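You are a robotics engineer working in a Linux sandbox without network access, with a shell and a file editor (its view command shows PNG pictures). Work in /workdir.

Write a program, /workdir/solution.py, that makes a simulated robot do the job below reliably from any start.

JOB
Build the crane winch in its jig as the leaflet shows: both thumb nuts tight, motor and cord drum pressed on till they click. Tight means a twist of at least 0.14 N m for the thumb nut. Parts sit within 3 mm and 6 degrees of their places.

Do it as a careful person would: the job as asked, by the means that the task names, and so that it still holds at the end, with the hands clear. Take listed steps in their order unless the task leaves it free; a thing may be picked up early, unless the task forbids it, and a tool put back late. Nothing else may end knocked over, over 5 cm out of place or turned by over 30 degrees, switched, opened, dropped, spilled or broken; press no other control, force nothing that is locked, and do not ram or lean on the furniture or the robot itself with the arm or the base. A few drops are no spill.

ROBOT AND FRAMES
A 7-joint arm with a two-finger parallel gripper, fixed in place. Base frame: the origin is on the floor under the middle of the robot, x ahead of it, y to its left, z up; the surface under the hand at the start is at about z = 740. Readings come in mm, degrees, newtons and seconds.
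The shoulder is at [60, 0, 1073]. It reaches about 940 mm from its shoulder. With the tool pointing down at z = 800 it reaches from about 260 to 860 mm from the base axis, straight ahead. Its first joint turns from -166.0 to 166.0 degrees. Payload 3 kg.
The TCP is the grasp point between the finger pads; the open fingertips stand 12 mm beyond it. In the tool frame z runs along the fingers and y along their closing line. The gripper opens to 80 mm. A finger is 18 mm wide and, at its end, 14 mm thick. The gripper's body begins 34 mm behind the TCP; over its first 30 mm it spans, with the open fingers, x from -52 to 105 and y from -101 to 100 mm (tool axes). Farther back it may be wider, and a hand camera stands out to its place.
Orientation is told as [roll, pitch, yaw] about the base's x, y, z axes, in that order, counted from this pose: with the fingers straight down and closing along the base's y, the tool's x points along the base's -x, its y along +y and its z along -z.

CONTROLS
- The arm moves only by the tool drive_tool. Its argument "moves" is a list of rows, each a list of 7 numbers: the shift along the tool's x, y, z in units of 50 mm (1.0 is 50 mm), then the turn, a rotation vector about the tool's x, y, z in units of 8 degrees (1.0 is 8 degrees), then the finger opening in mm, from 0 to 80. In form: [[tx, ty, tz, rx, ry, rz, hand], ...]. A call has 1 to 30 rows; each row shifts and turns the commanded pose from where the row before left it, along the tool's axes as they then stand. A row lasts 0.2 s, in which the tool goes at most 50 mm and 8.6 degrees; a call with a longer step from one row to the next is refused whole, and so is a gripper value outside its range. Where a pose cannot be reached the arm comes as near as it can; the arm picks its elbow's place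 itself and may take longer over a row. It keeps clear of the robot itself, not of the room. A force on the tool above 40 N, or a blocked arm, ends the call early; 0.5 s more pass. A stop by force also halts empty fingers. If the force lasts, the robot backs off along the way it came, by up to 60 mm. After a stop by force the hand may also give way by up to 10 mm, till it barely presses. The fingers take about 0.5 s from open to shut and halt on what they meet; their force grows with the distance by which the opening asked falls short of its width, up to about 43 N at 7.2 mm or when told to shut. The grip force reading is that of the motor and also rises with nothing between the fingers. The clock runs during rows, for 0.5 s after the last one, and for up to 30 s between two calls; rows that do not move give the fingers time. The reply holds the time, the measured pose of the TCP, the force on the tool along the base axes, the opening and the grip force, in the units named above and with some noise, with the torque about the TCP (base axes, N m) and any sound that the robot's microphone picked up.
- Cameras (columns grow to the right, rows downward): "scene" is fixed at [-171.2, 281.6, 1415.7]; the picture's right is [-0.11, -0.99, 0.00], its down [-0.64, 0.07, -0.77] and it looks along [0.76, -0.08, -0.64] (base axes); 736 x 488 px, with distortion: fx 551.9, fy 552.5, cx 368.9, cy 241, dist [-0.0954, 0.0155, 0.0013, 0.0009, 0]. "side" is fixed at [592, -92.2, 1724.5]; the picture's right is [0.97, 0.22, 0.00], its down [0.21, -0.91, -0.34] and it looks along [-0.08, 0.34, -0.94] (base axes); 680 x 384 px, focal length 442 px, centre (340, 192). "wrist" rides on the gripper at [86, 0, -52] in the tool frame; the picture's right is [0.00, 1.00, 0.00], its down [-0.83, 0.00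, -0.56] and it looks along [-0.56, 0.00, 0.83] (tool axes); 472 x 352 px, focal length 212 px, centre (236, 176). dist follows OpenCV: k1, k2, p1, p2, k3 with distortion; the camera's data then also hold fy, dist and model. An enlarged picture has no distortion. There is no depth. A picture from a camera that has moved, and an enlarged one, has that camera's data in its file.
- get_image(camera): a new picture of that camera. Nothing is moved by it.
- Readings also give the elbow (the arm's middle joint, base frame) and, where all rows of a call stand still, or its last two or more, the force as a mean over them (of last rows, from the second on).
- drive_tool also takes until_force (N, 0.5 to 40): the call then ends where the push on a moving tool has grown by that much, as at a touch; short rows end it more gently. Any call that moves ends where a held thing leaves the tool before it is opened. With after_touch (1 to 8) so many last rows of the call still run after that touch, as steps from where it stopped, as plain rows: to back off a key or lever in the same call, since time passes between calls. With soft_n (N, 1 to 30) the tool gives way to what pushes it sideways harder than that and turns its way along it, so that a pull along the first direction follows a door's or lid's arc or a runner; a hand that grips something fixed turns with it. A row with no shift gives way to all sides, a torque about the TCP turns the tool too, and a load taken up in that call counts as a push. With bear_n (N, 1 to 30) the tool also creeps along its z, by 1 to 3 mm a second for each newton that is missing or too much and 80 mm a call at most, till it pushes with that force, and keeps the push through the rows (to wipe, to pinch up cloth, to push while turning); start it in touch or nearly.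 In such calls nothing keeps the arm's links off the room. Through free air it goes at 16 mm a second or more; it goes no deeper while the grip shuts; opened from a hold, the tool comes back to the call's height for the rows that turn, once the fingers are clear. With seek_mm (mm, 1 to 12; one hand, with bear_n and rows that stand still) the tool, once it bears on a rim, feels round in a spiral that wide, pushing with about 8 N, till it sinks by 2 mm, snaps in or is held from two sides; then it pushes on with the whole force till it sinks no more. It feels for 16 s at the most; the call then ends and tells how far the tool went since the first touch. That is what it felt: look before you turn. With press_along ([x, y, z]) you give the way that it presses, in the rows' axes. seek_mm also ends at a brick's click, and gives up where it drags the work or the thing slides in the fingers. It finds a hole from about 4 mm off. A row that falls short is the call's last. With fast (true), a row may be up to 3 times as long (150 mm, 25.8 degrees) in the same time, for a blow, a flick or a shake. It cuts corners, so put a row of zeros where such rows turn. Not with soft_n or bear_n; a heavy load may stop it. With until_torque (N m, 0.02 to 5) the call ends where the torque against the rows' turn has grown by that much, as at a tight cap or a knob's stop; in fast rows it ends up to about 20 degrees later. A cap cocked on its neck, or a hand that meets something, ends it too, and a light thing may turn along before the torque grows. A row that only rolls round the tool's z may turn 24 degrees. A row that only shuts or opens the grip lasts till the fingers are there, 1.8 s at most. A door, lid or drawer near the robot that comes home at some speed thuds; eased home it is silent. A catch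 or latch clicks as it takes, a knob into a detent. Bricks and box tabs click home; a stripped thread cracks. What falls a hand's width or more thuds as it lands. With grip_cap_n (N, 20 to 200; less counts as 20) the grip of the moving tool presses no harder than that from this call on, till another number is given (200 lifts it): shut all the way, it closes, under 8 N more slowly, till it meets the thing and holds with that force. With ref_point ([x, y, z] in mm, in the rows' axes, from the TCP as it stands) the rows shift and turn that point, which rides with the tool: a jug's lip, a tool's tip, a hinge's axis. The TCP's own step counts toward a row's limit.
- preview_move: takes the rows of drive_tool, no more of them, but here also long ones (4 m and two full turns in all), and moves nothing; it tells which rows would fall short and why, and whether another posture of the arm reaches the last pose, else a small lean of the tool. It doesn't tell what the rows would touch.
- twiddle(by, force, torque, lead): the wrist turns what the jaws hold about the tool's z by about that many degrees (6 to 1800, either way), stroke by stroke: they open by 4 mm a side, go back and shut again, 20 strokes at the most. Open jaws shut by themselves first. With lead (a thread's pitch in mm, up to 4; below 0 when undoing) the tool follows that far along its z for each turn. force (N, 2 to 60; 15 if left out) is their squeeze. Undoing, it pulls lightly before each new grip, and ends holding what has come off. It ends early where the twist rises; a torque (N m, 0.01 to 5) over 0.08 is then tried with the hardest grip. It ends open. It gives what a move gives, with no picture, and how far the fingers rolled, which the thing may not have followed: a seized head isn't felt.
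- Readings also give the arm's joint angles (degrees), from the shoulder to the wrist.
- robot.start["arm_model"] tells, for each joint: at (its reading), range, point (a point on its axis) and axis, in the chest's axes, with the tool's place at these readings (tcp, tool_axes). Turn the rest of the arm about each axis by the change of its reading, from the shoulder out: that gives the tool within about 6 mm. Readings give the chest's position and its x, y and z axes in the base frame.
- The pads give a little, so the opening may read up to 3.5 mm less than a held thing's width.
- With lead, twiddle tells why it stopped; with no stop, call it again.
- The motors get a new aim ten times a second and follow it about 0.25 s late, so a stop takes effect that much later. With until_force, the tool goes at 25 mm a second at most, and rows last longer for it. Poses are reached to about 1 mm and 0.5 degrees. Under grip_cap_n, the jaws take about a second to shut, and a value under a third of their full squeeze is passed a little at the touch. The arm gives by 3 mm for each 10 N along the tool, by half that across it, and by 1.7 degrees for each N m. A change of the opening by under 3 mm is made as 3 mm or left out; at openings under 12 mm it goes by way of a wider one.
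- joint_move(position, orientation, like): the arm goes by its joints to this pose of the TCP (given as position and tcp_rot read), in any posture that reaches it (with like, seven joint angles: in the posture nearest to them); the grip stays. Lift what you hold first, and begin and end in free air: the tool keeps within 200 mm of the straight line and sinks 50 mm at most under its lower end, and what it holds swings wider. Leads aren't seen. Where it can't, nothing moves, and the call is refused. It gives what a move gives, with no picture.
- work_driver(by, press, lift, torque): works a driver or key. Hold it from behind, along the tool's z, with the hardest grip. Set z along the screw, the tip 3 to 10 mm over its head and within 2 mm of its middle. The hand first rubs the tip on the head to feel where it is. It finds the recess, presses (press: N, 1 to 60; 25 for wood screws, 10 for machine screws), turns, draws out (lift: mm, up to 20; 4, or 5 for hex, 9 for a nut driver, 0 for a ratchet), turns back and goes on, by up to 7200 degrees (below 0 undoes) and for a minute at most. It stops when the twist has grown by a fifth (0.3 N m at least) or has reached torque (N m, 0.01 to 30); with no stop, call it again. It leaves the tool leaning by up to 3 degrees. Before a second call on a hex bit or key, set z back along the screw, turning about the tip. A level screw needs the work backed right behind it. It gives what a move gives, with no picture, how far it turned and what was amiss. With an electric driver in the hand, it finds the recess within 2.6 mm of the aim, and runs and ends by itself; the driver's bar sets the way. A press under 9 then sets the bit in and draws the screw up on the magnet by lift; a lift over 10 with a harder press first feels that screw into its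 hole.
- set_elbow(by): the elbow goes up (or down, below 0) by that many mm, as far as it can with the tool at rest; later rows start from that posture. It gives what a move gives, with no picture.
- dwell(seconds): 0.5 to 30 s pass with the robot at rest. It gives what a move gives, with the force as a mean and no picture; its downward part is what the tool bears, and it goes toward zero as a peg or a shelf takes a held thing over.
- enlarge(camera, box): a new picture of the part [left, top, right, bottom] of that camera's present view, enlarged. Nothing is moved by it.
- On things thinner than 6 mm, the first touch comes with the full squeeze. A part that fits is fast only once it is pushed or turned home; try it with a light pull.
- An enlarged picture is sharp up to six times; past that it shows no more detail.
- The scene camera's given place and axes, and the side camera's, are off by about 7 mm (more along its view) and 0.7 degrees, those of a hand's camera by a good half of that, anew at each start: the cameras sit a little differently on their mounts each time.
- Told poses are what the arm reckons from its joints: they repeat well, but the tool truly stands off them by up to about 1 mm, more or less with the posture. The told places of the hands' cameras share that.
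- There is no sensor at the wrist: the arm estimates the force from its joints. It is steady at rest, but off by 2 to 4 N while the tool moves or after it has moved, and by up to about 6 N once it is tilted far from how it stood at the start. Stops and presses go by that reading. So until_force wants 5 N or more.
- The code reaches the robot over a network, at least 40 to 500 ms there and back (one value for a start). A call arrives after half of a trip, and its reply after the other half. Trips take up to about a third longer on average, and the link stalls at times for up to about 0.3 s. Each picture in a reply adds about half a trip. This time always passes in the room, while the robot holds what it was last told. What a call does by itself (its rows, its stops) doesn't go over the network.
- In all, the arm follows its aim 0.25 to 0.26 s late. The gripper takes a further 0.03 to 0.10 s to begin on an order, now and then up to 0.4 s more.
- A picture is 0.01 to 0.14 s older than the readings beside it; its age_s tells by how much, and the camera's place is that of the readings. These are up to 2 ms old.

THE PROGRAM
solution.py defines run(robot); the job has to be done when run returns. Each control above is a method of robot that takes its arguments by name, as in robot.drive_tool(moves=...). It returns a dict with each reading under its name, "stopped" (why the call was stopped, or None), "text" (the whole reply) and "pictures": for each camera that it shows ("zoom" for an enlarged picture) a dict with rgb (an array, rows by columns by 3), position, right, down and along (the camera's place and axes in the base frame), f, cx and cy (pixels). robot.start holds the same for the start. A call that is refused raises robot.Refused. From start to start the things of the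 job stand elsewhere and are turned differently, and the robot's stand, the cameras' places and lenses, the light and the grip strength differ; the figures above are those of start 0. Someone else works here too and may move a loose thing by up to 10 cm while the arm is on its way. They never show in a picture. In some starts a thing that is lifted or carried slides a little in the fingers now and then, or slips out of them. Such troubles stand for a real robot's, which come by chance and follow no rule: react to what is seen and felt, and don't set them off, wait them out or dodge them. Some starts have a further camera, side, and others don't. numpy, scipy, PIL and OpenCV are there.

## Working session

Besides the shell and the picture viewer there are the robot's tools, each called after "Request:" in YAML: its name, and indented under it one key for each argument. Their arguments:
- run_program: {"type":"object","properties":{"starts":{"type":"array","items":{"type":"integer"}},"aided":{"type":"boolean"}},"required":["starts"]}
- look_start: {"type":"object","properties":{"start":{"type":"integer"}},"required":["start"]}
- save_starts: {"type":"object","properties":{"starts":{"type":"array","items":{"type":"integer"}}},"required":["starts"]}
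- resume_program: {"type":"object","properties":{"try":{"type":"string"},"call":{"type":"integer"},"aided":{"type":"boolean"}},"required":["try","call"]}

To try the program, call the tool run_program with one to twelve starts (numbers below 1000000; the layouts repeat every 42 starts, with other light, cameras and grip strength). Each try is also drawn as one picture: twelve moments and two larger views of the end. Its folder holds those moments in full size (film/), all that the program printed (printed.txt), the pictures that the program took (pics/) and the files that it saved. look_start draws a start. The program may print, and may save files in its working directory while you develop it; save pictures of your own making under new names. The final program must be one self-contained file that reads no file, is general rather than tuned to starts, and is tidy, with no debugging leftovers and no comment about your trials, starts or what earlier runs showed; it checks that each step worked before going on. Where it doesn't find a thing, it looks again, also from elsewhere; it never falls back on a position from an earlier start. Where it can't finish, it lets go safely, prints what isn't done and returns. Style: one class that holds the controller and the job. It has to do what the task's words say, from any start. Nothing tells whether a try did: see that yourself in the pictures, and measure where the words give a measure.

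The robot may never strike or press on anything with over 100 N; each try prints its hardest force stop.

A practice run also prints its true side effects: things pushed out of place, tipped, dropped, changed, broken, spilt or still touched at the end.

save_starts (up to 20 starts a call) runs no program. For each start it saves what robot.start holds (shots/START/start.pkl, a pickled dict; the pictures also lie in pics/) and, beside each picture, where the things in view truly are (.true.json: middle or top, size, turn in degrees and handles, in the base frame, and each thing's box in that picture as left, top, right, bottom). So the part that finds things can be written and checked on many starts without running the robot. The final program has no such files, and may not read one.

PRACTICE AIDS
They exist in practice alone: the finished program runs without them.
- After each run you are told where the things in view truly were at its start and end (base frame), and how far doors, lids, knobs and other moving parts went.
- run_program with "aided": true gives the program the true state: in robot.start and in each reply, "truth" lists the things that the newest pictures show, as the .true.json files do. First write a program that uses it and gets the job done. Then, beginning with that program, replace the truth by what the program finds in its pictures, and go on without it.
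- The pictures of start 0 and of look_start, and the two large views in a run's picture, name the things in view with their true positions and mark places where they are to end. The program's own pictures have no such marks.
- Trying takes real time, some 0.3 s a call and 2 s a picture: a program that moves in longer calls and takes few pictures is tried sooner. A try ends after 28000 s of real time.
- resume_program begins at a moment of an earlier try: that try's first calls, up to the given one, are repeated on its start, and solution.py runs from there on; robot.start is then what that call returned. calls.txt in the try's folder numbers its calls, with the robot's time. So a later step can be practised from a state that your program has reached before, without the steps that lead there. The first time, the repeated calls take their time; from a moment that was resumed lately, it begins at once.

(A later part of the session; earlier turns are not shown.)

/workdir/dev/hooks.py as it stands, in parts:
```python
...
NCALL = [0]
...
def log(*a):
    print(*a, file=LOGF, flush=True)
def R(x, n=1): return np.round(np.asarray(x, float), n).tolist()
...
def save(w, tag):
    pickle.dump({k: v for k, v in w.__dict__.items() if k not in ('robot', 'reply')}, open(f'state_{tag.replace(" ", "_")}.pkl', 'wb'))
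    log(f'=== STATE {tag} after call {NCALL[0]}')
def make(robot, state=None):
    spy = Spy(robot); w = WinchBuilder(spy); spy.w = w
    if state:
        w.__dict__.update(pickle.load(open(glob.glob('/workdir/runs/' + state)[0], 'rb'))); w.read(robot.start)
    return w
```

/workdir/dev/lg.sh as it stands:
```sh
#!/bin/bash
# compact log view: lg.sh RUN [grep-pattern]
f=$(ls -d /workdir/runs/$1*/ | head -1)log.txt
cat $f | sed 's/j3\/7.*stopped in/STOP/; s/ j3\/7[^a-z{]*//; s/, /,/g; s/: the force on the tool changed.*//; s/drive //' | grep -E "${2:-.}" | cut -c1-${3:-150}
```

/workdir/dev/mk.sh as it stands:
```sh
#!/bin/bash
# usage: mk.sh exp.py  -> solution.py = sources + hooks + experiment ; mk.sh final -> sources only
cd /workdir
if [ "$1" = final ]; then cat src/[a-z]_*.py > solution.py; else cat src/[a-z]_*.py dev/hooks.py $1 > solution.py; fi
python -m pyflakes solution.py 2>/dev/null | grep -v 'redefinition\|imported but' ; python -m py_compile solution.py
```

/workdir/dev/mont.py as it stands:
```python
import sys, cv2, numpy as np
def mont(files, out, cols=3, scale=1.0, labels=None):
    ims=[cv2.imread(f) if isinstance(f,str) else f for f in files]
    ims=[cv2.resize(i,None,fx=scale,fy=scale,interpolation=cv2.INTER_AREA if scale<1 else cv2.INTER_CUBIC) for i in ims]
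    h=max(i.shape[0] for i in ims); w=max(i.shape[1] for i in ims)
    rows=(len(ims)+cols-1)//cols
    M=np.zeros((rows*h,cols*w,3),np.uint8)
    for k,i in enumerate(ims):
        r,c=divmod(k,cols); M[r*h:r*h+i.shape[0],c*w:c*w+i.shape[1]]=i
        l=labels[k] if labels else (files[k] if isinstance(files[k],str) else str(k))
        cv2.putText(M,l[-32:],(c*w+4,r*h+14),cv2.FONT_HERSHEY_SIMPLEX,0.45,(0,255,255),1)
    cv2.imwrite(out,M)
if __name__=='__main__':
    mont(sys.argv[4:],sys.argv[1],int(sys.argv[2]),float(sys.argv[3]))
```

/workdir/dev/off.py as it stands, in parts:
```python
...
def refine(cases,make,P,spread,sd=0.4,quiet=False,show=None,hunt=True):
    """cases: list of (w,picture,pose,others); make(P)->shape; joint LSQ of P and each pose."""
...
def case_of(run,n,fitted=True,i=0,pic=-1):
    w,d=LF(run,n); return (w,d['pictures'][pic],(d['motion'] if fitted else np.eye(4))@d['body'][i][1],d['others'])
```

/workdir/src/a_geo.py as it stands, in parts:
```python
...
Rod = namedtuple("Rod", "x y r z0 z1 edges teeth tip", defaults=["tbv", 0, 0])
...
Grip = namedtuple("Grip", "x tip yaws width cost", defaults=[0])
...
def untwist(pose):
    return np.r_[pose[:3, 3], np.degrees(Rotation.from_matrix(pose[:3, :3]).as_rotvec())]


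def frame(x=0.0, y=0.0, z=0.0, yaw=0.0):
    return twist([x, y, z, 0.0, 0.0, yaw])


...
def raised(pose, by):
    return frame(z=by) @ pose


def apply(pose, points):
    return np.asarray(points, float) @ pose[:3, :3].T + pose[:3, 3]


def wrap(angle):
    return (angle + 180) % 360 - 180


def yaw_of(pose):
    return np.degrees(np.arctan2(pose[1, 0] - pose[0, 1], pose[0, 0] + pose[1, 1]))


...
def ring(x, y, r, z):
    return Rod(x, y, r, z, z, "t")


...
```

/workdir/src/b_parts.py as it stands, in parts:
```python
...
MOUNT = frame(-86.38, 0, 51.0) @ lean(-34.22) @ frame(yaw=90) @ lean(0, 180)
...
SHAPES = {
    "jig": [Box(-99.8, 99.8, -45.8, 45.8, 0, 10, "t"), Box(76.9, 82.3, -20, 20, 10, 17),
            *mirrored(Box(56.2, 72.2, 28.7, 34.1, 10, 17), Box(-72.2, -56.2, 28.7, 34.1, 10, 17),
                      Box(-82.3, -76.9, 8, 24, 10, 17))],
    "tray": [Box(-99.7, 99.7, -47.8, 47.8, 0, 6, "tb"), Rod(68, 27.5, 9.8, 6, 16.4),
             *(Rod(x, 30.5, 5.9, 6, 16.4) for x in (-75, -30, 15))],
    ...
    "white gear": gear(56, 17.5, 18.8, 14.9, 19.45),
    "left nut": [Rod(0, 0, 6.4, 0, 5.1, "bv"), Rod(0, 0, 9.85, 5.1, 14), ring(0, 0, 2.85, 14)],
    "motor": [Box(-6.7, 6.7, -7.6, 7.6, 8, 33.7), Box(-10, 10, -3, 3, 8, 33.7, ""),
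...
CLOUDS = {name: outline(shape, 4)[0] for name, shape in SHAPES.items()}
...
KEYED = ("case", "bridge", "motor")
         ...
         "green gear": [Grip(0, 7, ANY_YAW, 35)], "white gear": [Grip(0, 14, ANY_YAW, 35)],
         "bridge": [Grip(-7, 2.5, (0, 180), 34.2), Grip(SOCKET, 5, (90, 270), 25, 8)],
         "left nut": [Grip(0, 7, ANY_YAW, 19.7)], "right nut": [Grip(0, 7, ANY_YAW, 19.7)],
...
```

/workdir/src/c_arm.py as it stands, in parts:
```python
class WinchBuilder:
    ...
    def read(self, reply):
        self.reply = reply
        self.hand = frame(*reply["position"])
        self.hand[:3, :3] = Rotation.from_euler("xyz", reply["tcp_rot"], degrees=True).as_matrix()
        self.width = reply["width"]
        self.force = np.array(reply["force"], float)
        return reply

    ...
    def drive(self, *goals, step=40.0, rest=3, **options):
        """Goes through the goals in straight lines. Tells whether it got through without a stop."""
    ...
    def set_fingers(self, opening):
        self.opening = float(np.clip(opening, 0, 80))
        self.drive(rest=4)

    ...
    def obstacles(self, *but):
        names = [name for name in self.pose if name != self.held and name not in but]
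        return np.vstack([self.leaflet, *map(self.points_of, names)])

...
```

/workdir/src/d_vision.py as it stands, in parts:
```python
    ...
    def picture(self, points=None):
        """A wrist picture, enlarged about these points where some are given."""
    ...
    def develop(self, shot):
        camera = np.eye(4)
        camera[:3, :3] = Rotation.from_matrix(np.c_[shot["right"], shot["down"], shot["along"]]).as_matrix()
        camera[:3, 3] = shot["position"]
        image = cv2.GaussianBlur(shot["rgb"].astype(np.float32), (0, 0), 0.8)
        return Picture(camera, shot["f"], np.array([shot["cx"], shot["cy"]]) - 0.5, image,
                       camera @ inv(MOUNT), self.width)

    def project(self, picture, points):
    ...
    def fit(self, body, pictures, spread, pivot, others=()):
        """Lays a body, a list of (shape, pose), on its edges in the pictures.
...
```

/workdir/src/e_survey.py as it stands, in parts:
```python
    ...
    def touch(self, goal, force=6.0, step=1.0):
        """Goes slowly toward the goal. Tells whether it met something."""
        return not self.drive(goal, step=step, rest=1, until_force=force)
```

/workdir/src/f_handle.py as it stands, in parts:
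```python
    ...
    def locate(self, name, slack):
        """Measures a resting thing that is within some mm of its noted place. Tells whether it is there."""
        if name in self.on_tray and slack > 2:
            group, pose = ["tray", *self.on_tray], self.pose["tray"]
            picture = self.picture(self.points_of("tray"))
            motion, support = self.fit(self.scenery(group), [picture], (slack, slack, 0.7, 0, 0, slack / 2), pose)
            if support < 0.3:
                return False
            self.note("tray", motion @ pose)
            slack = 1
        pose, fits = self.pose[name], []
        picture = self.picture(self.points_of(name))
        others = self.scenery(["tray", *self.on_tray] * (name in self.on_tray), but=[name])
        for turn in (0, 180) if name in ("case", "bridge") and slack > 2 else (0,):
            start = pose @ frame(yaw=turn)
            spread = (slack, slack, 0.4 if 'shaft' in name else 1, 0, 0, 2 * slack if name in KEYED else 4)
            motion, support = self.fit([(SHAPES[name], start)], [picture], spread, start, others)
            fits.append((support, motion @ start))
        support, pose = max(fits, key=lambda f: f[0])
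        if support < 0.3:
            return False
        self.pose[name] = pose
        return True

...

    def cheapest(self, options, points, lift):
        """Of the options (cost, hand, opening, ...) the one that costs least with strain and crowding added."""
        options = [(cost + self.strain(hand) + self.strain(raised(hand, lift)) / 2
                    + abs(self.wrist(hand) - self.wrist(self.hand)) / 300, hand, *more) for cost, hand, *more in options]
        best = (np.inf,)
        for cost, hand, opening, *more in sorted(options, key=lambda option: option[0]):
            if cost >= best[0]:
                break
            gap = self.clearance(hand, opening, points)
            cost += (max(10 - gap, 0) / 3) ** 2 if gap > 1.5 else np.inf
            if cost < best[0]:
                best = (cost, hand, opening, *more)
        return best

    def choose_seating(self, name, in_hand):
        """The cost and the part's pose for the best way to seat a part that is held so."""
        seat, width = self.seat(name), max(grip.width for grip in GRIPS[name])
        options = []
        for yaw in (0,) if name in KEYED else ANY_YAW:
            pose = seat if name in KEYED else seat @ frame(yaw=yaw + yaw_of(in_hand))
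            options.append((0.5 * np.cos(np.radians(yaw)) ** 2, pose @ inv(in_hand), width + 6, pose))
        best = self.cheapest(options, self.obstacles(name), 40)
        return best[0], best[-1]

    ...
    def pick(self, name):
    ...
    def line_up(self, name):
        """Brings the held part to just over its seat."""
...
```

View /workdir/dev/m1.png

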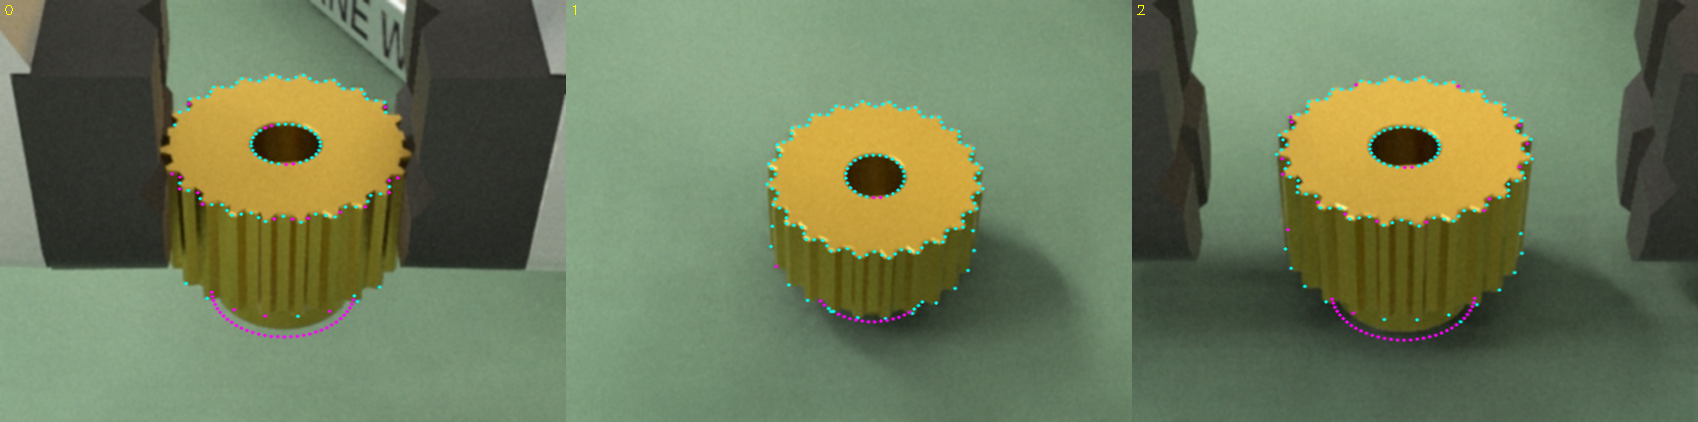

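```bash
cd /workdir/dev && cat > t4.py <<'EOF'
from off import *
sp=np.array([.7,.7,.5,.3,.3,6])
mk=lambda P:[Rod(0,0,P['root'],P['z0'],14,'',24,P['tip']),Rod(0,0,P['col'],P['zc'],5,'bv'),ring(0,0,P['bore'],14)]
def H(r,n):
    c=case_of(r,n); c[0].held='x'; return c
refine([H('016',45)]+[case_of('016',n) for n in (43,44)],mk,dict(root=9.4,tip=10.2,z0=5.2,col=5.9,zc=0.3,bore=2.8),sp,quiet=True)
EOF
python t4.py; cd ..; python - <<'EOF'
s=open('src/b_parts.py').read()
s=s.replace('[Rod(0, 0, 6.4, 0, 5.1, "bv"), Rod(0, 0, 9.85, 5.1, 14), ring(0, 0, 2.85, 14)]','[Rod(0, 0, 5.9, 0.3, 5.2, "bv"), Rod(0, 0, 9.4, 5.2, 14, "", 24, 10.17), ring(0, 0, 2.77, 14)]')
s=s.replace('Grip(-7, 2.5,','Grip(-7, 3.5,')
open('src/b_parts.py','w').write(s)
s=open('src/d_vision.py').read()
s=s.replace('''image,
                       camera @ inv(MOUNT), self.width)''','''image, self.hand, self.width)''')
open('src/d_vision.py','w').write(s)
s=open('src/f_handle.py').read()
s=s.replace("def cheapest(self, options, points, lift)","def cheapest(self, options, points, comfort)").replace("raised(hand, lift)","raised(hand, 40)").replace("(max(10 - gap, 0) / 3) ** 2 if","(max(comfort - gap, 0) / 4) ** 2 if")
s=s.replace('''self.obstacles(name), 40)
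        return best[0]''','''self.obstacles(name), 5)
        return best[0]''').replace("self.obstacles(name), 40)","self.obstacles(name), 10)").replace("2 * slack if name in KEYED else 4)","2 * slack if name in KEYED else 5)")
open('src/f_handle.py','w').write(s)
EOF
cat > dev/x.py <<'EOF'
def run(robot):
    w=make(robot,'016_start7/state_bridge.pkl'); NCALL[0]=222
    name='right nut'
    w.pick(name)
    seat=w.line_up(name)
    def err(): log('  ERR',R(untwist(inv(seat)@w.hand@w.in_hand),2))
    err(); log('inhand',R(untwist(w.in_hand),2))
    w.touch(raised(seat,-4)@inv(w.in_hand)); err(); save(w,'on nut')
    for k in range(5):
        w.read(w.robot.twiddle(by=720,lead=0.8,torque=0.2)); err()
        pose=seat.copy(); pose[2,3]=(w.hand@w.in_hand)[2,3]; w.held=None
        w.fit([(SHAPES[name],pose)],[w.picture(apply(pose,CLOUDS[name]))],(.3,.3,3,0,0,6),pose)
EOF
dev/mk.sh dev/x.py
```

```text
root=9.39(0.04) tip=10.17(0.04) z0=5.25(0.06) col=5.98(0.06) zc=0.50(0.08) bore=2.77(0.02) q [0.81, 0.91, 0.84]
```

Request:
resume_program:
  try: "016_start7"
  call: 222

```text
start 7: the program ran to its end; ended at 638 s after 27 calls; force stops 0; side effects: none; picture: runs/017_start7/film.png
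truly, at the start (base frame, mm): winch case middle [85.0, 537.0, 763.0], turned -27.0 degrees; long shaft middle [493.0, 589.0, 775.0], turned -168.0 degrees; short shaft middle [537.0, 598.0, 763.0], turned -168.0 degrees; short shaft middle [581.0, 608.0, 763.0], turned -168.0 degrees; red gear middle [577.0, 556.0, 756.0], turned -168.0 degrees; green gear middle [641.0, 569.0, 756.0], turned -168.0 degrees; white gear middle [514.0, 542.0, 756.0], turned -168.0 degrees; bridge plate middle [91.0, 356.0, 746.0], turned 17.0 degrees; spacer middle [261.0, 286.0, 744.0], turned 25.0 degrees; thumb nut middle [397.0, 415.0, 747.0], turned -114.0 degrees; thumb nut middle [387.0, 294.0, 747.0], turned -129.0 degrees; winch motor middle [634.0, 616.0, 766.0], turned 12.0 degrees; cord drum middle [303.0, 378.0, 752.0], turned -99.0 degrees; centre column middle [-200.0, 517.0, 801.0], turned 0.0 degrees; top knob middle [-215.0, 362.0, 755.0], turned 0.0 degrees; collar middle [-205.0, 432.0, 744.0], turned 180.0 degrees
truly, at the end (base frame, mm): winch case middle [326.0, 517.0, 773.0], turned 0.0 degrees; long shaft middle [361.0, 516.0, 782.0], turned -162.0 degrees; short shaft middle [335.0, 516.0, 770.0], turned -167.0 degrees; red gear middle [361.0, 516.0, 772.0], turned -150.0 degrees; green gear middle [335.0, 516.0, 772.0], turned 149.0 degrees; white gear middle [311.0, 517.0, 772.0], turned -150.0 degrees; bridge plate middle [331.0, 517.0, 789.0], turned 0.0 degrees; spacer middle [261.0, 286.0, 744.0], turned 25.0 degrees; thumb nut middle [397.0, 415.0, 747.0], turned -114.0 degrees; thumb nut middle [398.0, 516.0, 793.0], turned 146.0 degrees; winch motor middle [633.0, 617.0, 766.0], turned 12.0 degrees; cord drum middle [303.0, 378.0, 752.0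], turned -99.0 degrees; gear stand middle [572.0, 577.0, 749.0], turned 12.0 degrees; leaflet middle [219.0, 773.0, 873.0], turned -1.0 degrees
```

```bash
cd /workdir && dev/lg.sh 017 'fit|ERR|STOP|TEXT|STATE|twidd|inhand' 330 | sed 's/{.until_force.: //'
```

```text
   fit1 left nut q=0.89 d [0.79,-2.34,0.31,0.0,0.0,5.53] at [58.79,-222.34,0.31] 5.5 tilt 0.0
   fit2 left nut q=0.81 d [-0.01,0.28,0.04,0.0,0.0,0.21] at [58.75,-222.06,0.35] 5.7 tilt 0.0
   fit3 left nut q=0.73 d [0.05,0.08,-0.16,0.06,-0.08,-0.3] at [58.66,-221.75,25.89] 5.4 tilt 0.1
   fit4 left nut q=0.76 d [0.07,0.1,-0.21,0.05,-0.38,-0.41] at [58.55,-221.75,25.84] 5.3 tilt 0.4
   fit5 left nut q=0.74 d [0.53,-0.11,-0.06,0.06,-0.08,-0.2] at [69.57,0.79,67.79] -45.6 tilt 0.2
   fit6 left nut q=0.78 d [0.68,-0.08,-0.23,0.01,-0.62,-0.36] at [69.39,1.06,67.61] -45.7 tilt 0.5
   fit7 case q=0.65 d [-1.01,-0.02,0.0,0.01,-0.02,-0.14] at [0.71,0.82,10.08] -0.0 tilt 0.1
   fit8 left nut q=0.66 d [0.25,-0.27,0.09,0.06,-0.07,-0.14] at [68.05,0.86,58.73] -45.5 tilt 0.4
   fit9 left nut q=0.71 d [0.39,-0.24,-0.06,0.04,-0.56,-0.4] at [67.88,1.1,58.59] -45.8 tilt 0.8
   fit10 case q=0.66 d [0.29,-0.26,0.22,-0.03,0.04,0.05] at [1.0,0.56,10.3] 0.0 tilt 0.1
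  ERR [-0.17,0.1,12.37,-0.19,-0.2,0.13]
inhand [0.18,-0.59,-18.06,0.03,-0.5,-165.5]
#239 t375 n19 6.0} p [67.25,-0.05,69.8] [0.6,0.2,120.0] F [0.6,-2.8,1.9] w 18.8 STOP row 10': "the force on the tool changed by as much as was asked; the commanded pose now lies on the row's line,as far along as the tool got"}
  ERR [-0.12,-0.66,5.87,-0.16,-0.11,0.13]
=== STATE on nut after call 239
#240 t414 twidd n0 {'by': 720,'lead': 0.8,'torque': 0.2} p [67.55,-0.74,69.4] [0.0,-0.1,-60.5] F [0.6,-0.2,1.8] w 30.9{'fingers rolled': 720.0,'strokes': 5}
    TEXT mean force: [0.25,-0.27,1.49] | torque: [0.11,-0.1,0.11] | fingers rolled: 720.0 | strokes: 5
  ERR [0.67,-1.98,5.47,-0.18,0.38,179.63]
   fit11 left nut q=0.30 d [-0.18,-0.67,-1.72,0.0,-0.0,-0.21] at [67.46,0.29,49.62] -45.8 tilt 0.1
#242 t462 twidd n0 {'by': 720,'lead': 0.8,'torque': 0.2} p [67.25,-0.45,68.3] [0.6,0.1,-60.8] F [-0.7,-0.2,0.1] w 29.8{'fingers rolled': 720.0,'strokes': 5}
    TEXT mean force: [-0.77,-0.27,0.19] | torque: [0.19,-0.24,0.05] | fingers rolled: 720.0 | strokes: 5
  ERR [0.23,-1.78,4.37,-0.12,-0.61,179.33]
   fit12 left nut q=0.45 d [-0.26,-0.81,-2.13,0.0,-0.0,-0.95] at [67.31,0.25,48.1] -46.6 tilt 0.1
#244 t510 twidd n0 {'by': 720,'lead': 0.8,'torque': 0.2} p [67.25,-0.55,67.3] [0.1,0.0,-61.1] F [0.4,-0.9,0.5] w 29.8{'fingers rolled': 720.0,'strokes': 5}
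    TEXT mean force: [0.31,-0.97,0.42] | torque: [0.17,0.08,0.07] | fingers rolled: 720.0 | strokes: 5
  ERR [0.29,-2.01,3.37,-0.06,0.19,179.03]
   fit13 left nut q=0.11 d [-0.06,-0.32,-3.19,0.0,0.0,-0.24] at [67.8,0.45,46.05] -45.9 tilt 0.1
#246 t576 twidd n0 {'by': 720,'lead': 0.8,'torque': 0.2} p [67.45,-0.94,67.2] [-0.2,-0.1,149.9] F [-0.6,0.4,1.7] w 30.0{'fingers rolled': 489.0,'strokes': 7}
    TEXT mean force: [-0.84,0.66,1.65] | torque: [-0.08,-0.01,-0.01] | fingers rolled: 489.0 | strokes: 7
  ERR [0.3,-0.98,3.27,0.66,0.1,30.03]
   fit14 left nut q=0.60 d [0.2,-0.62,-2.69,0.0,0.0,0.09] at [67.77,0.05,46.45] -45.5 tilt 0.1
#248 t638 twidd n0 {'by': 720,'lead': 0.8,'torque': 0.2} p [66.85,-0.85,67.3] [-0.1,0.1,-163.1] F [0.9,0.0,1.7] w 30.7the twist at the wrist rose to the torque asked for {'fingers rolled': 464.0,'strokes': 8}
    TEXT mean force: [0.97,0.09,1.62] | torque: [-0.01,0.08,0.04] | fingers rolled: 464.0 | strokes: 8 | stopped: the twist at the wrist rose to the torque asked for
  ERR [-0.43,-1.76,3.37,0.53,0.04,77.03]
   fit15 left nut q=0.70 d [0.13,0.04,-2.19,-0.0,0.0,-3.5] at [68.19,0.57,47.05] -49.1 tilt 0.1
```

```bash
cd /workdir && sed -i 's/Rod(0, 0, 5.9, 0.3, 5.2, "bv")/Rod(0, 0, 6, 0.5, 5.2, "bv")/' src/b_parts.py
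cat > dev/x.py <<'EOF'
def run(robot):
    w=make(robot,'017_start7/state_on_nut.pkl'); NCALL[0]=248
    w.held=None; w.opening=30; seat=w.seat('right nut')
    H=seat@frame(0,0,7+12,150)
    w.drive(H); w.drive(H); w.set_fingers(0)
    out=[]
    def rec(): out.append((round(wrap(yaw_of(w.hand)-yaw_of(H)),1),w.reply['torque'][2],w.reply.get('sound') or w.reply['stopped'] or ''))
    rec(); rec()
    for k in range(26):
        d=3 if k<8 else 8
        w.read(w.robot.drive_tool(moves=[[0,0,0,0,0,d/8,0]]+[[0,0,0,0,0,0,0]]*2)); rec()
    print(out); print(w.reply['text'][-400:])
    w.set_fingers(30); rec(); print(out[-1])
EOF
dev/mk.sh dev/x.py
```

```text
(no output)
```

Request:
resume_program:
  try: "017_start7"
  call: 248

```text
start 7: the program ran to its end; ended at 677 s after 30 calls; force stops 0; side effects: none; picture: runs/018_start7/film.png
truly, at the start (base frame, mm): winch case middle [85.0, 537.0, 763.0], turned -27.0 degrees; long shaft middle [493.0, 589.0, 775.0], turned -168.0 degrees; short shaft middle [537.0, 598.0, 763.0], turned -168.0 degrees; short shaft middle [581.0, 608.0, 763.0], turned -168.0 degrees; red gear middle [577.0, 556.0, 756.0], turned -168.0 degrees; green gear middle [641.0, 569.0, 756.0], turned -168.0 degrees; white gear middle [514.0, 542.0, 756.0], turned -168.0 degrees; bridge plate middle [91.0, 356.0, 746.0], turned 17.0 degrees; spacer middle [261.0, 286.0, 744.0], turned 25.0 degrees; thumb nut middle [397.0, 415.0, 747.0], turned -114.0 degrees; thumb nut middle [387.0, 294.0, 747.0], turned -129.0 degrees; winch motor middle [634.0, 616.0, 766.0], turned 12.0 degrees; cord drum middle [303.0, 378.0, 752.0], turned -99.0 degrees; centre column middle [-200.0, 517.0, 801.0], turned 0.0 degrees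; top knob middle [-215.0, 362.0, 755.0], turned 0.0 degrees; collar middle [-205.0, 432.0, 744.0], turned 180.0 degrees
truly, at the end (base frame, mm): winch case middle [325.0, 518.0, 773.0], turned 0.0 degrees; long shaft middle [360.0, 518.0, 782.0], turned -165.0 degrees; short shaft middle [334.0, 518.0, 770.0], turned -169.0 degrees; short shaft middle [310.0, 518.0, 770.0], turned -145.0 degrees; red gear middle [360.0, 518.0, 772.0], turned -151.0 degrees; green gear middle [334.0, 518.0, 772.0], turned 148.0 degrees; white gear middle [310.0, 518.0, 772.0], turned -148.0 degrees; bridge plate middle [330.0, 518.0, 789.0], turned 0.0 degrees; spacer middle [261.0, 286.0, 744.0], turned 25.0 degrees; thumb nut middle [397.0, 415.0, 747.0], turned -114.0 degrees; thumb nut middle [397.0, 517.0, 793.0], turned 130.0 degrees; winch motor middle [633.0, 617.0, 766.0], turned 12.0 degrees; cord drum middle [303.0, 378.0, 752.0], turned -99.0 degrees; gear stand middle [572.0, 577.0, 749.0], turned 12.0 degrees; leaflet middle [219.0, 773.0, 873.0], turned -1.0 degrees
[(np.float64(0.4), 0.12, ''), (np.float64(0.4), 0.12, ''), (np.float64(-2.5), 0.31, ''), (np.float64(-5.3), 0.43, ''), (np.float64(-8.5), 0.36, ''), (np.float64(-11.5), 0.25, ''), (np.float64(-14.5), 0.35, ''), (np.float64(-17.4), 0.27, ''), (np.float64(-20.5), 0.27, ''), (np.float64(-23.3), 0.37, ''), (np.float64(-31.5), 0.3, ''), (np.float64(-39.7), 0.15, ''), (np.float64(-47.5), 0.5, ''), (np.float64(-55.4), 0.51, ''), (np.float64(-63.6), 0.23, ''), (np.float64(-71.6), 0.31, ''), (np.float64(-79.6), 0.26, ''), (np.float64(-87.4), 0.35, ''), (np.float64(-95.5), 0.21, ''), (np.float64(-103.6), 0.37, ''), (np.float64(-111.5), 0.18, ''), (np.float64(-119.7), 0.27, ''), (np.float64(-127.3), 0.23, ''),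 (np.float64(-135.5), 0.21, ''), (np.float64(-143.1), 0.33, ''), (np.float64(-151.4), 0.49, ''), (np.float64(-159.6), 0.22, ''), (np.float64(-167.4), 0.43, '')]
5.9]
tcp_rot: [-0.2, 0.4, -17.5]
force: [1.4, -2.1, 0.9]
mean force: [1.17, -2.13, 0.86]
torque: [0.04, 0.23, 0.43]
width: 18.8
gripper_force: 43.2
joint angles: [65.5, 35.2, -8.8, 111.0, 9.5, 34.7, 67.9]
elbow: [175.0, 220.8, 1283.8]
joints allow a turn about the tool's z of: [80.0, -320.0]
chest position: [-0.1, -0.1, 1072.9]
chest axes: [[1.0, 0.0, 0.0], [0.0, 1.0, 0.0001], [0.0, -0.0001, 1.0]]
(np.float64(-167.9), 0.06, '')
```

```bash
cd /workdir; ls; ls src dev; wc -l src/*.py
```

```text
__pycache__
dev
pics
runs
shots
solution.py
src
start0
dev:
P1.pkl
P2.pkl
P3.pkl
P4.pkl
base0.py
base1.py
camu.py
col.py
f1.py
f2.py
f3.py
f4.py
fitd.py
geo.py
hooks.py
lg.sh
m1.png
m2.png
mk.sh
models_dev.py
mont.py
off.py
pk.py
rect.py
t1.py
t2.py
t3.py
t4.py
tr.py
x.py

src:
a_geo.py
b_parts.py
c_arm.py
d_vision.py
e_survey.py
f_handle.py
  172 src/a_geo.py
   90 src/b_parts.py
  110 src/c_arm.py
  187 src/d_vision.py
  104 src/e_survey.py
  164 src/f_handle.py
  827 total
```

```bash
cd /workdir; cat src/a_geo.py src/b_parts.py
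```

```text
"""Builds the crane winch in its jig.

Parts are spotted by colour, measured by fitting their edges in the wrist camera's pictures,
and set in place by touch. Lengths are in mm, angles in degrees, poses are 4 x 4 matrices.
The hand's frame has its origin at the TCP, z up the fingers and y along their closing line;
the wrist camera looks along its x.
"""
from collections import namedtuple
from itertools import product

import cv2
import numpy as np
from numpy.linalg import inv, norm
from scipy.optimize import least_squares
from scipy.spatial.transform import Rotation

Box = namedtuple("Box", "x0 x1 y0 y1 z0 z1 edges", defaults=["tbv"])
Rod = namedtuple("Rod", "x y r z0 z1 edges teeth tip", defaults=["tbv", 0, 0])
Picture = namedtuple("Picture", "camera f centre image hand width")
Grip = namedtuple("Grip", "x tip yaws width cost", defaults=[0])


def twist(v):
    """The pose made of a shift v[:3] and a rotation vector v[3:]."""
    pose = np.eye(4)
    pose[:3, :3] = Rotation.from_rotvec(np.radians(v[3:6])).as_matrix()
    pose[:3, 3] = v[:3]
    return pose


def untwist(pose):
    return np.r_[pose[:3, 3], np.degrees(Rotation.from_matrix(pose[:3, :3]).as_rotvec())]


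def frame(x=0.0, y=0.0, z=0.0, yaw=0.0):
    return twist([x, y, z, 0.0, 0.0, yaw])


def lean(pitch, roll=0.0):
    return twist([0.0, 0.0, 0.0, roll, pitch, 0.0])


def raised(pose, by):
    return frame(z=by) @ pose


def apply(pose, points):
    return np.asarray(points, float) @ pose[:3, :3].T + pose[:3, 3]


def wrap(angle):
    return (angle + 180) % 360 - 180


def yaw_of(pose):
    return np.degrees(np.arctan2(pose[1, 0] - pose[0, 1], pose[0, 0] + pose[1, 1]))


def tilt_of(pose):
    return np.degrees(np.arccos(np.clip(pose[2, 2], -1, 1)))


def ring(x, y, r, z):
    return Rod(x, y, r, z, z, "t")


def outline(shape, step, eye=None):
    """Points and directions along the top (t), bottom (b) and upright (v) edges of a shape."""
    points, along = [], []

    def line(a, b):
        a, b = np.array(a, float), np.array(b, float)
        length = norm(b - a)
        trim = min(0.2, 2.0 / length)
        s = np.linspace(trim, 1 - trim, int(min(length / step, 40)) + 2)
        points.append(a + s[:, None] * (b - a))
        along.append(np.tile((b - a) / length, (len(s), 1)))

    for s in shape:
        levels = [z for z, key in ((s.z1, "t"), (s.z0, "b")) if key in s.edges or eye is None]
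        if isinstance(s, Box):
            corners = [(s.x0, s.y0), (s.x1, s.y0), (s.x1, s.y1), (s.x0, s.y1)]
            for a, b in zip(corners, corners[1:] + corners[:1]):
                for z in levels:
                    line((*a, z), (*b, z))
                if "v" in s.edges:
                    line((*a, s.z0), (*a, s.z1))
            continue
        if s.teeth:
            a = (np.arange(s.teeth)[:, None] + (-0.14, 0.14, 0.33, 0.67)).ravel() * 2 * np.pi / s.teeth
            r = np.tile((s.tip, s.tip, s.r, s.r), s.teeth)
            for z, every in ((s.z1, 1), (s.z0, 4)):
                corners = np.c_[s.x + r * np.cos(a), s.y + r * np.sin(a), np.full(len(a), z)]
                sides = (np.roll(corners, -1, 0) - corners)[::every]
                points.append(corners[::every] + sides / 2)
                along.append(sides / norm(sides, axis=1, keepdims=True))
            continue
        a = np.linspace(0, 2 * np.pi, int(np.clip(2 * np.pi * s.r / step, 12, 120)), endpoint=False)
        for z in levels:
            points.append(np.c_[s.x + s.r * np.cos(a), s.y + s.r * np.sin(a), np.full(len(a), z)])
            along.append(np.c_[-np.sin(a), np.cos(a), np.zeros(len(a))])
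        if "v" not in s.edges:
            continue
        sides = np.arange(4) * np.pi / 2
        if eye is not None:
            dx, dy = eye[0] - s.x, eye[1] - s.y
            if np.hypot(dx, dy) < 2 * s.r:
                continue
            sides = np.arctan2(dy, dx) + np.array([-1, 1]) * np.arccos(s.r / np.hypot(dx, dy))
        for b in sides:
            foot = (s.x + s.r * np.cos(b), s.y + s.r * np.sin(b))
            line((*foot, s.z0), (*foot, s.z1))
    return np.vstack(points), np.vstack(along)


def hidden(shape, eye, points, grow):
    """Tells which points the shape, grown by so many mm, hides from the eye."""
    ray = eye - points
    ray[np.abs(ray) < 1e-9] = 1e-9
    out = np.zeros(len(points), bool)
    for s in shape:
        if s.z1 == s.z0:
            continue
        slabs = [(2, s.z0, s.z1)]
        near, far = np.zeros(len(points)), np.ones(len(points))
        if isinstance(s, Box):
            slabs += [(0, s.x0, s.x1), (1, s.y0, s.y1)]
        else:
            o = points[:, :2] - (s.x, s.y)
            a, b = (ray[:, :2] ** 2).sum(1), (o * ray[:, :2]).sum(1)
            root = np.sqrt(np.maximum(b * b - a * ((o ** 2).sum(1) - (s.r + grow) ** 2), 0))
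            near, far = np.maximum(near, (-b - root) / a), np.minimum(far, (-b + root) / a)
        for k, low, high in slabs:
            t0, t1 = (low - grow - points[:, k]) / ray[:, k], (high + grow - points[:, k]) / ray[:, k]
            near, far = np.maximum(near, np.minimum(t0, t1)), np.minimum(far, np.maximum(t0, t1))
        out |= near < far
    return out


def distance(shape, points):
    """How far the nearest point is from the shape; below zero where it is inside."""
    nearest = np.inf
    for s in shape:
        up = np.abs(points[:, 2] - (s.z0 + s.z1) / 2) - (s.z1 - s.z0) / 2
        if isinstance(s, Box):
            out = np.c_[np.abs(points[:, 0] - (s.x0 + s.x1) / 2) - (s.x1 - s.x0) / 2,
                        np.abs(points[:, 1] - (s.y0 + s.y1) / 2) - (s.y1 - s.y0) / 2, up]
        else:
            out = np.c_[np.hypot(points[:, 0] - s.x, points[:, 1] - s.y) - s.r, up]
        gaps = norm(np.maximum(out, 0), axis=1) + np.minimum(out.max(1), 0)
        nearest = min(nearest, gaps.min(initial=np.inf))
    return nearest


def mirrored(*boxes):
    """The boxes and their mirror images across y = 0."""
    return [b for box in boxes for b in (box, box._replace(y0=-box.y1, y1=-box.y0))]


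def fingers(width, bulge=0.0):
    half = width / 2
    return mirrored(Box(-9, 9, half - bulge, half + 14.5, -12, 9), Box(-10.5, 10.5, half + 1, half + 27, 8, 40))


def shaft(length):
    return [Rod(0, 0, 2, 0.7, length - 0.7), Rod(0, 0, 1.3, 0, length, "t")]


def gear(teeth, root, tip, z0, z1):
    return [Rod(0, 0, root, z0, z1, "", teeth, tip), Rod(0, 0, 4.5, 0, 19.7), ring(0, 0, 2.15, 19.7)]


# The hand without its fingers: palm, connector, camera and wrist.
PALM = [Box(-26, 26, -101, 101, 34, 100), Box(22, 52, -22, 22, 42, 100), Box(-110, -74, -20, 20, 40, 90),
        Box(-90, 0, -25, 25, 60, 100), Rod(0, 0, 60, 100, 330)]
MOUNT = frame(-86.38, 0, 51.0) @ lean(-34.22) @ frame(yaw=90) @ lean(0, 180)
VIEW = np.array([472, 352])
FOCUS = 211.7
SHOULDER = np.array([60.0, 0.0, 1073.0])
TOOL_AXES = np.array([-1, 1, -1, -1, 1, -1])
TABLE = 740.0

BOSSES = (-20, 4, 30)
STUDS = (-67, 67)
SOCKET = -40.6
SHAPES = {
    "jig": [Box(-99.8, 99.8, -45.8, 45.8, 0, 10, "t"), Box(76.9, 82.3, -20, 20, 10, 17),
            *mirrored(Box(56.2, 72.2, 28.7, 34.1, 10, 17), Box(-72.2, -56.2, 28.7, 34.1, 10, 17),
                      Box(-82.3, -76.9, 8, 24, 10, 17))],
    "tray": [Box(-99.7, 99.7, -47.8, 47.8, 0, 6, "tb"), Rod(68, 27.5, 9.8, 6, 16.4),
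             *(Rod(x, 30.5, 5.9, 6, 16.4) for x in (-75, -30, 15))],
    "case": [Box(-76.1, 76.1, -28, 28, 0, 3.2, "b"), Box(-73.6, 73.6, -25.5, 25.5, 0, 3.2, "t"),
             *mirrored(Box(-76.1, 76.1, 25.5, 28, 0, 13, "t")),
             Box(-76.1, -73.6, -28, 28, 0, 13, "t"), Box(73.6, 76.1, -28, 28, 0, 13, "t"),
             Box(-86, -76.1, -6.5, 6.5, 0, 4.2),
             *(s for x in BOSSES for s in (Rod(x, 0, 5.8, 3.2, 11.8), ring(x, 0, 2.1, 11.8))),
             *(s for x in STUDS for s in (Rod(x, 0, 5.6, 3.2, 32.7), Rod(x, 0, 2.5, 32.7, 45.8, "tv")))],
    "bridge": [Box(-76.1, 76.1, -17.1, 17.1, 0, 3, "tb"), ring(SOCKET, 0, 4.1, 3),
               *mirrored(Box(-26, 10, 14.6, 17.1, 3, 12.3, "tv"), Box(-51.3, -29.9, 8.2, 10, 3, 13, "tb")),
               Box(-53.1, -51.3, -10, 10, 3, 13), Box(-29.9, -28.1, -10, 10, 3, 13),
               *(ring(x, 0, 2.25, 3) for x in BOSSES), *(ring(x, 0, 2.8, 3) for x in STUDS)],
    "left shaft": shaft(35),
    "middle shaft": shaft(35),
    "long shaft": shaft(58),
    "red gear": gear(40, 19.0, 21.05, 3.05, 7.6),
    "green gear": gear(36, 17.0, 19.05, 9.1, 13.6),
    "white gear": gear(56, 17.5, 18.8, 14.9, 19.45),
    "left nut": [Rod(0, 0, 6, 0.5, 5.2, "bv"), Rod(0, 0, 9.4, 5.2, 14, "", 24, 10.17), ring(0, 0, 2.77, 14)],
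    "motor": [Box(-6.7, 6.7, -7.6, 7.6, 8, 33.7), Box(-10, 10, -3, 3, 8, 33.7, ""),
              Rod(0, 0, 4.9, 33.7, 35.9, "t"), ring(0, 0, 1, 37), Rod(0, 0, 3.5, 0, 8, "v")],
    "spacer": [Rod(0, 0, 7, 0, 8), ring(0, 0, 2.25, 8)],
    "drum": [Rod(0, 0, 15, 0, 3), Rod(0, 0, 10.7, 3, 16.8, "bv"), Rod(0, 0, 15, 16.8, 20),
             ring(0, 0, 7.1, 20), Rod(0, 0, 5, 20, 24, "t")],
}
SHAPES["right nut"] = SHAPES["left nut"]
CLOUDS = {name: outline(shape, 4)[0] for name, shape in SHAPES.items()}
LEAFLET_SLOPE = np.tan(np.radians(28))

# Colours as log(R/G), log(B/G) and log brightness, all relative to the green mat.
MAT_TINT = (-0.22, -0.19)
COLOURS = {"mat": (0, 0, 0), "yellow": (0.5, -1.3, 0.2), "brass": (0.42, -0.66, 0.2), "orange": (0.8, -0.6, 0.1),
           "red": (1.4, 0, -0.2), "green": (-0.7, -0.5, -0.2), "blue": (-0.29, 0.73, -0.2),
           "grey": (0.24, 0.15, 0.3), "black": (0.24, 0.15, -1.07)}

# How things look on the mat: colour, half length, half width, height of what is seen.
LOOKS = {"jig": ("grey", 100, 46, 8), "tray": ("black", 100, 48, 5), "case": ("yellow", 77, 29, 8),
         "bridge": ("yellow", 76, 17, 3), "drum": ("blue", 15, 15, 15), "spacer": ("orange", 6, 6, 5),
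         "left nut": ("brass", 9, 9, 10), "right nut": ("brass", 9, 9, 10)}

TRAY_SLOTS = {"left shaft": frame(15, 30.5, 6), "middle shaft": frame(-30, 30.5, 6),
              "long shaft": frame(-75, 30.5, 6), "red gear": frame(0, -20, 6), "green gear": frame(65, -20, 6),
              "white gear": frame(-65, -20, 6), "motor": frame(68, 27.5, 8)}

# The steps in the leaflet's order: each part's seat in the case (the case's is in the jig),
# and how far above its seat it first meets something.
SEATS = {"case": (frame(0, 0, 10), 7), "left shaft": (frame(-20, 0, 3.2), 8.6),
         "middle shaft": (frame(4, 0, 3.2), 8.6), "long shaft": (frame(30, 0, 3.2), 8.6),
         "red gear": (frame(30, 0, 11.8), 49.4), "green gear": (frame(4, 0, 11.8), 26.4),
         "white gear": (frame(-20, 0, 11.8), 26.4), "bridge": (frame(0, 0, 32.7), 28.5),
         "left nut": (frame(-67, 0, 35.7), 10.1), "right nut": (frame(67, 0, 35.7), 10.1),
         "motor": (frame(SOCKET, 0, 27.7), 18), "spacer": (frame(30, 0, 35.7), 25.5),
         "drum": (frame(30, 0, 43.7), 17.5)}
KEYED = ("case", "bridge", "motor")
AXLES = {"red gear": "long shaft", "green gear": "middle shaft", "white gear": "left shaft", "bridge": "long shaft",
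         "spacer": "long shaft", "drum": "long shaft"}

# Grips: where along the part, the fingertips' height over its foot, the hand's yaws, the width held.
ANY_YAW = range(0, 360, 15)
GRIPS = {"case": [Grip(0, 4, (0, 180), 56), Grip(-67, 17, ANY_YAW, 11.2, 8), Grip(67, 17, ANY_YAW, 11.2, 8)],
         "left shaft": [Grip(0, 22, ANY_YAW, 4)], "middle shaft": [Grip(0, 22, ANY_YAW, 4)],
         "long shaft": [Grip(0, 40, ANY_YAW, 4)], "red gear": [Grip(0, 10, ANY_YAW, 9)],
         "green gear": [Grip(0, 7, ANY_YAW, 35)], "white gear": [Grip(0, 14, ANY_YAW, 35)],
         "bridge": [Grip(-7, 3.5, (0, 180), 34.2), Grip(SOCKET, 5, (90, 270), 25, 8)],
         "left nut": [Grip(0, 7, ANY_YAW, 19.7)], "right nut": [Grip(0, 7, ANY_YAW, 19.7)],
         "motor": [Grip(0, 21, (0, 180), 15.2)], "spacer": [Grip(0, 2, ANY_YAW, 14)],
         "drum": [Grip(0, 2, ANY_YAW, 30)]}


class Trouble(Exception):
    """A step cannot be finished."""
```

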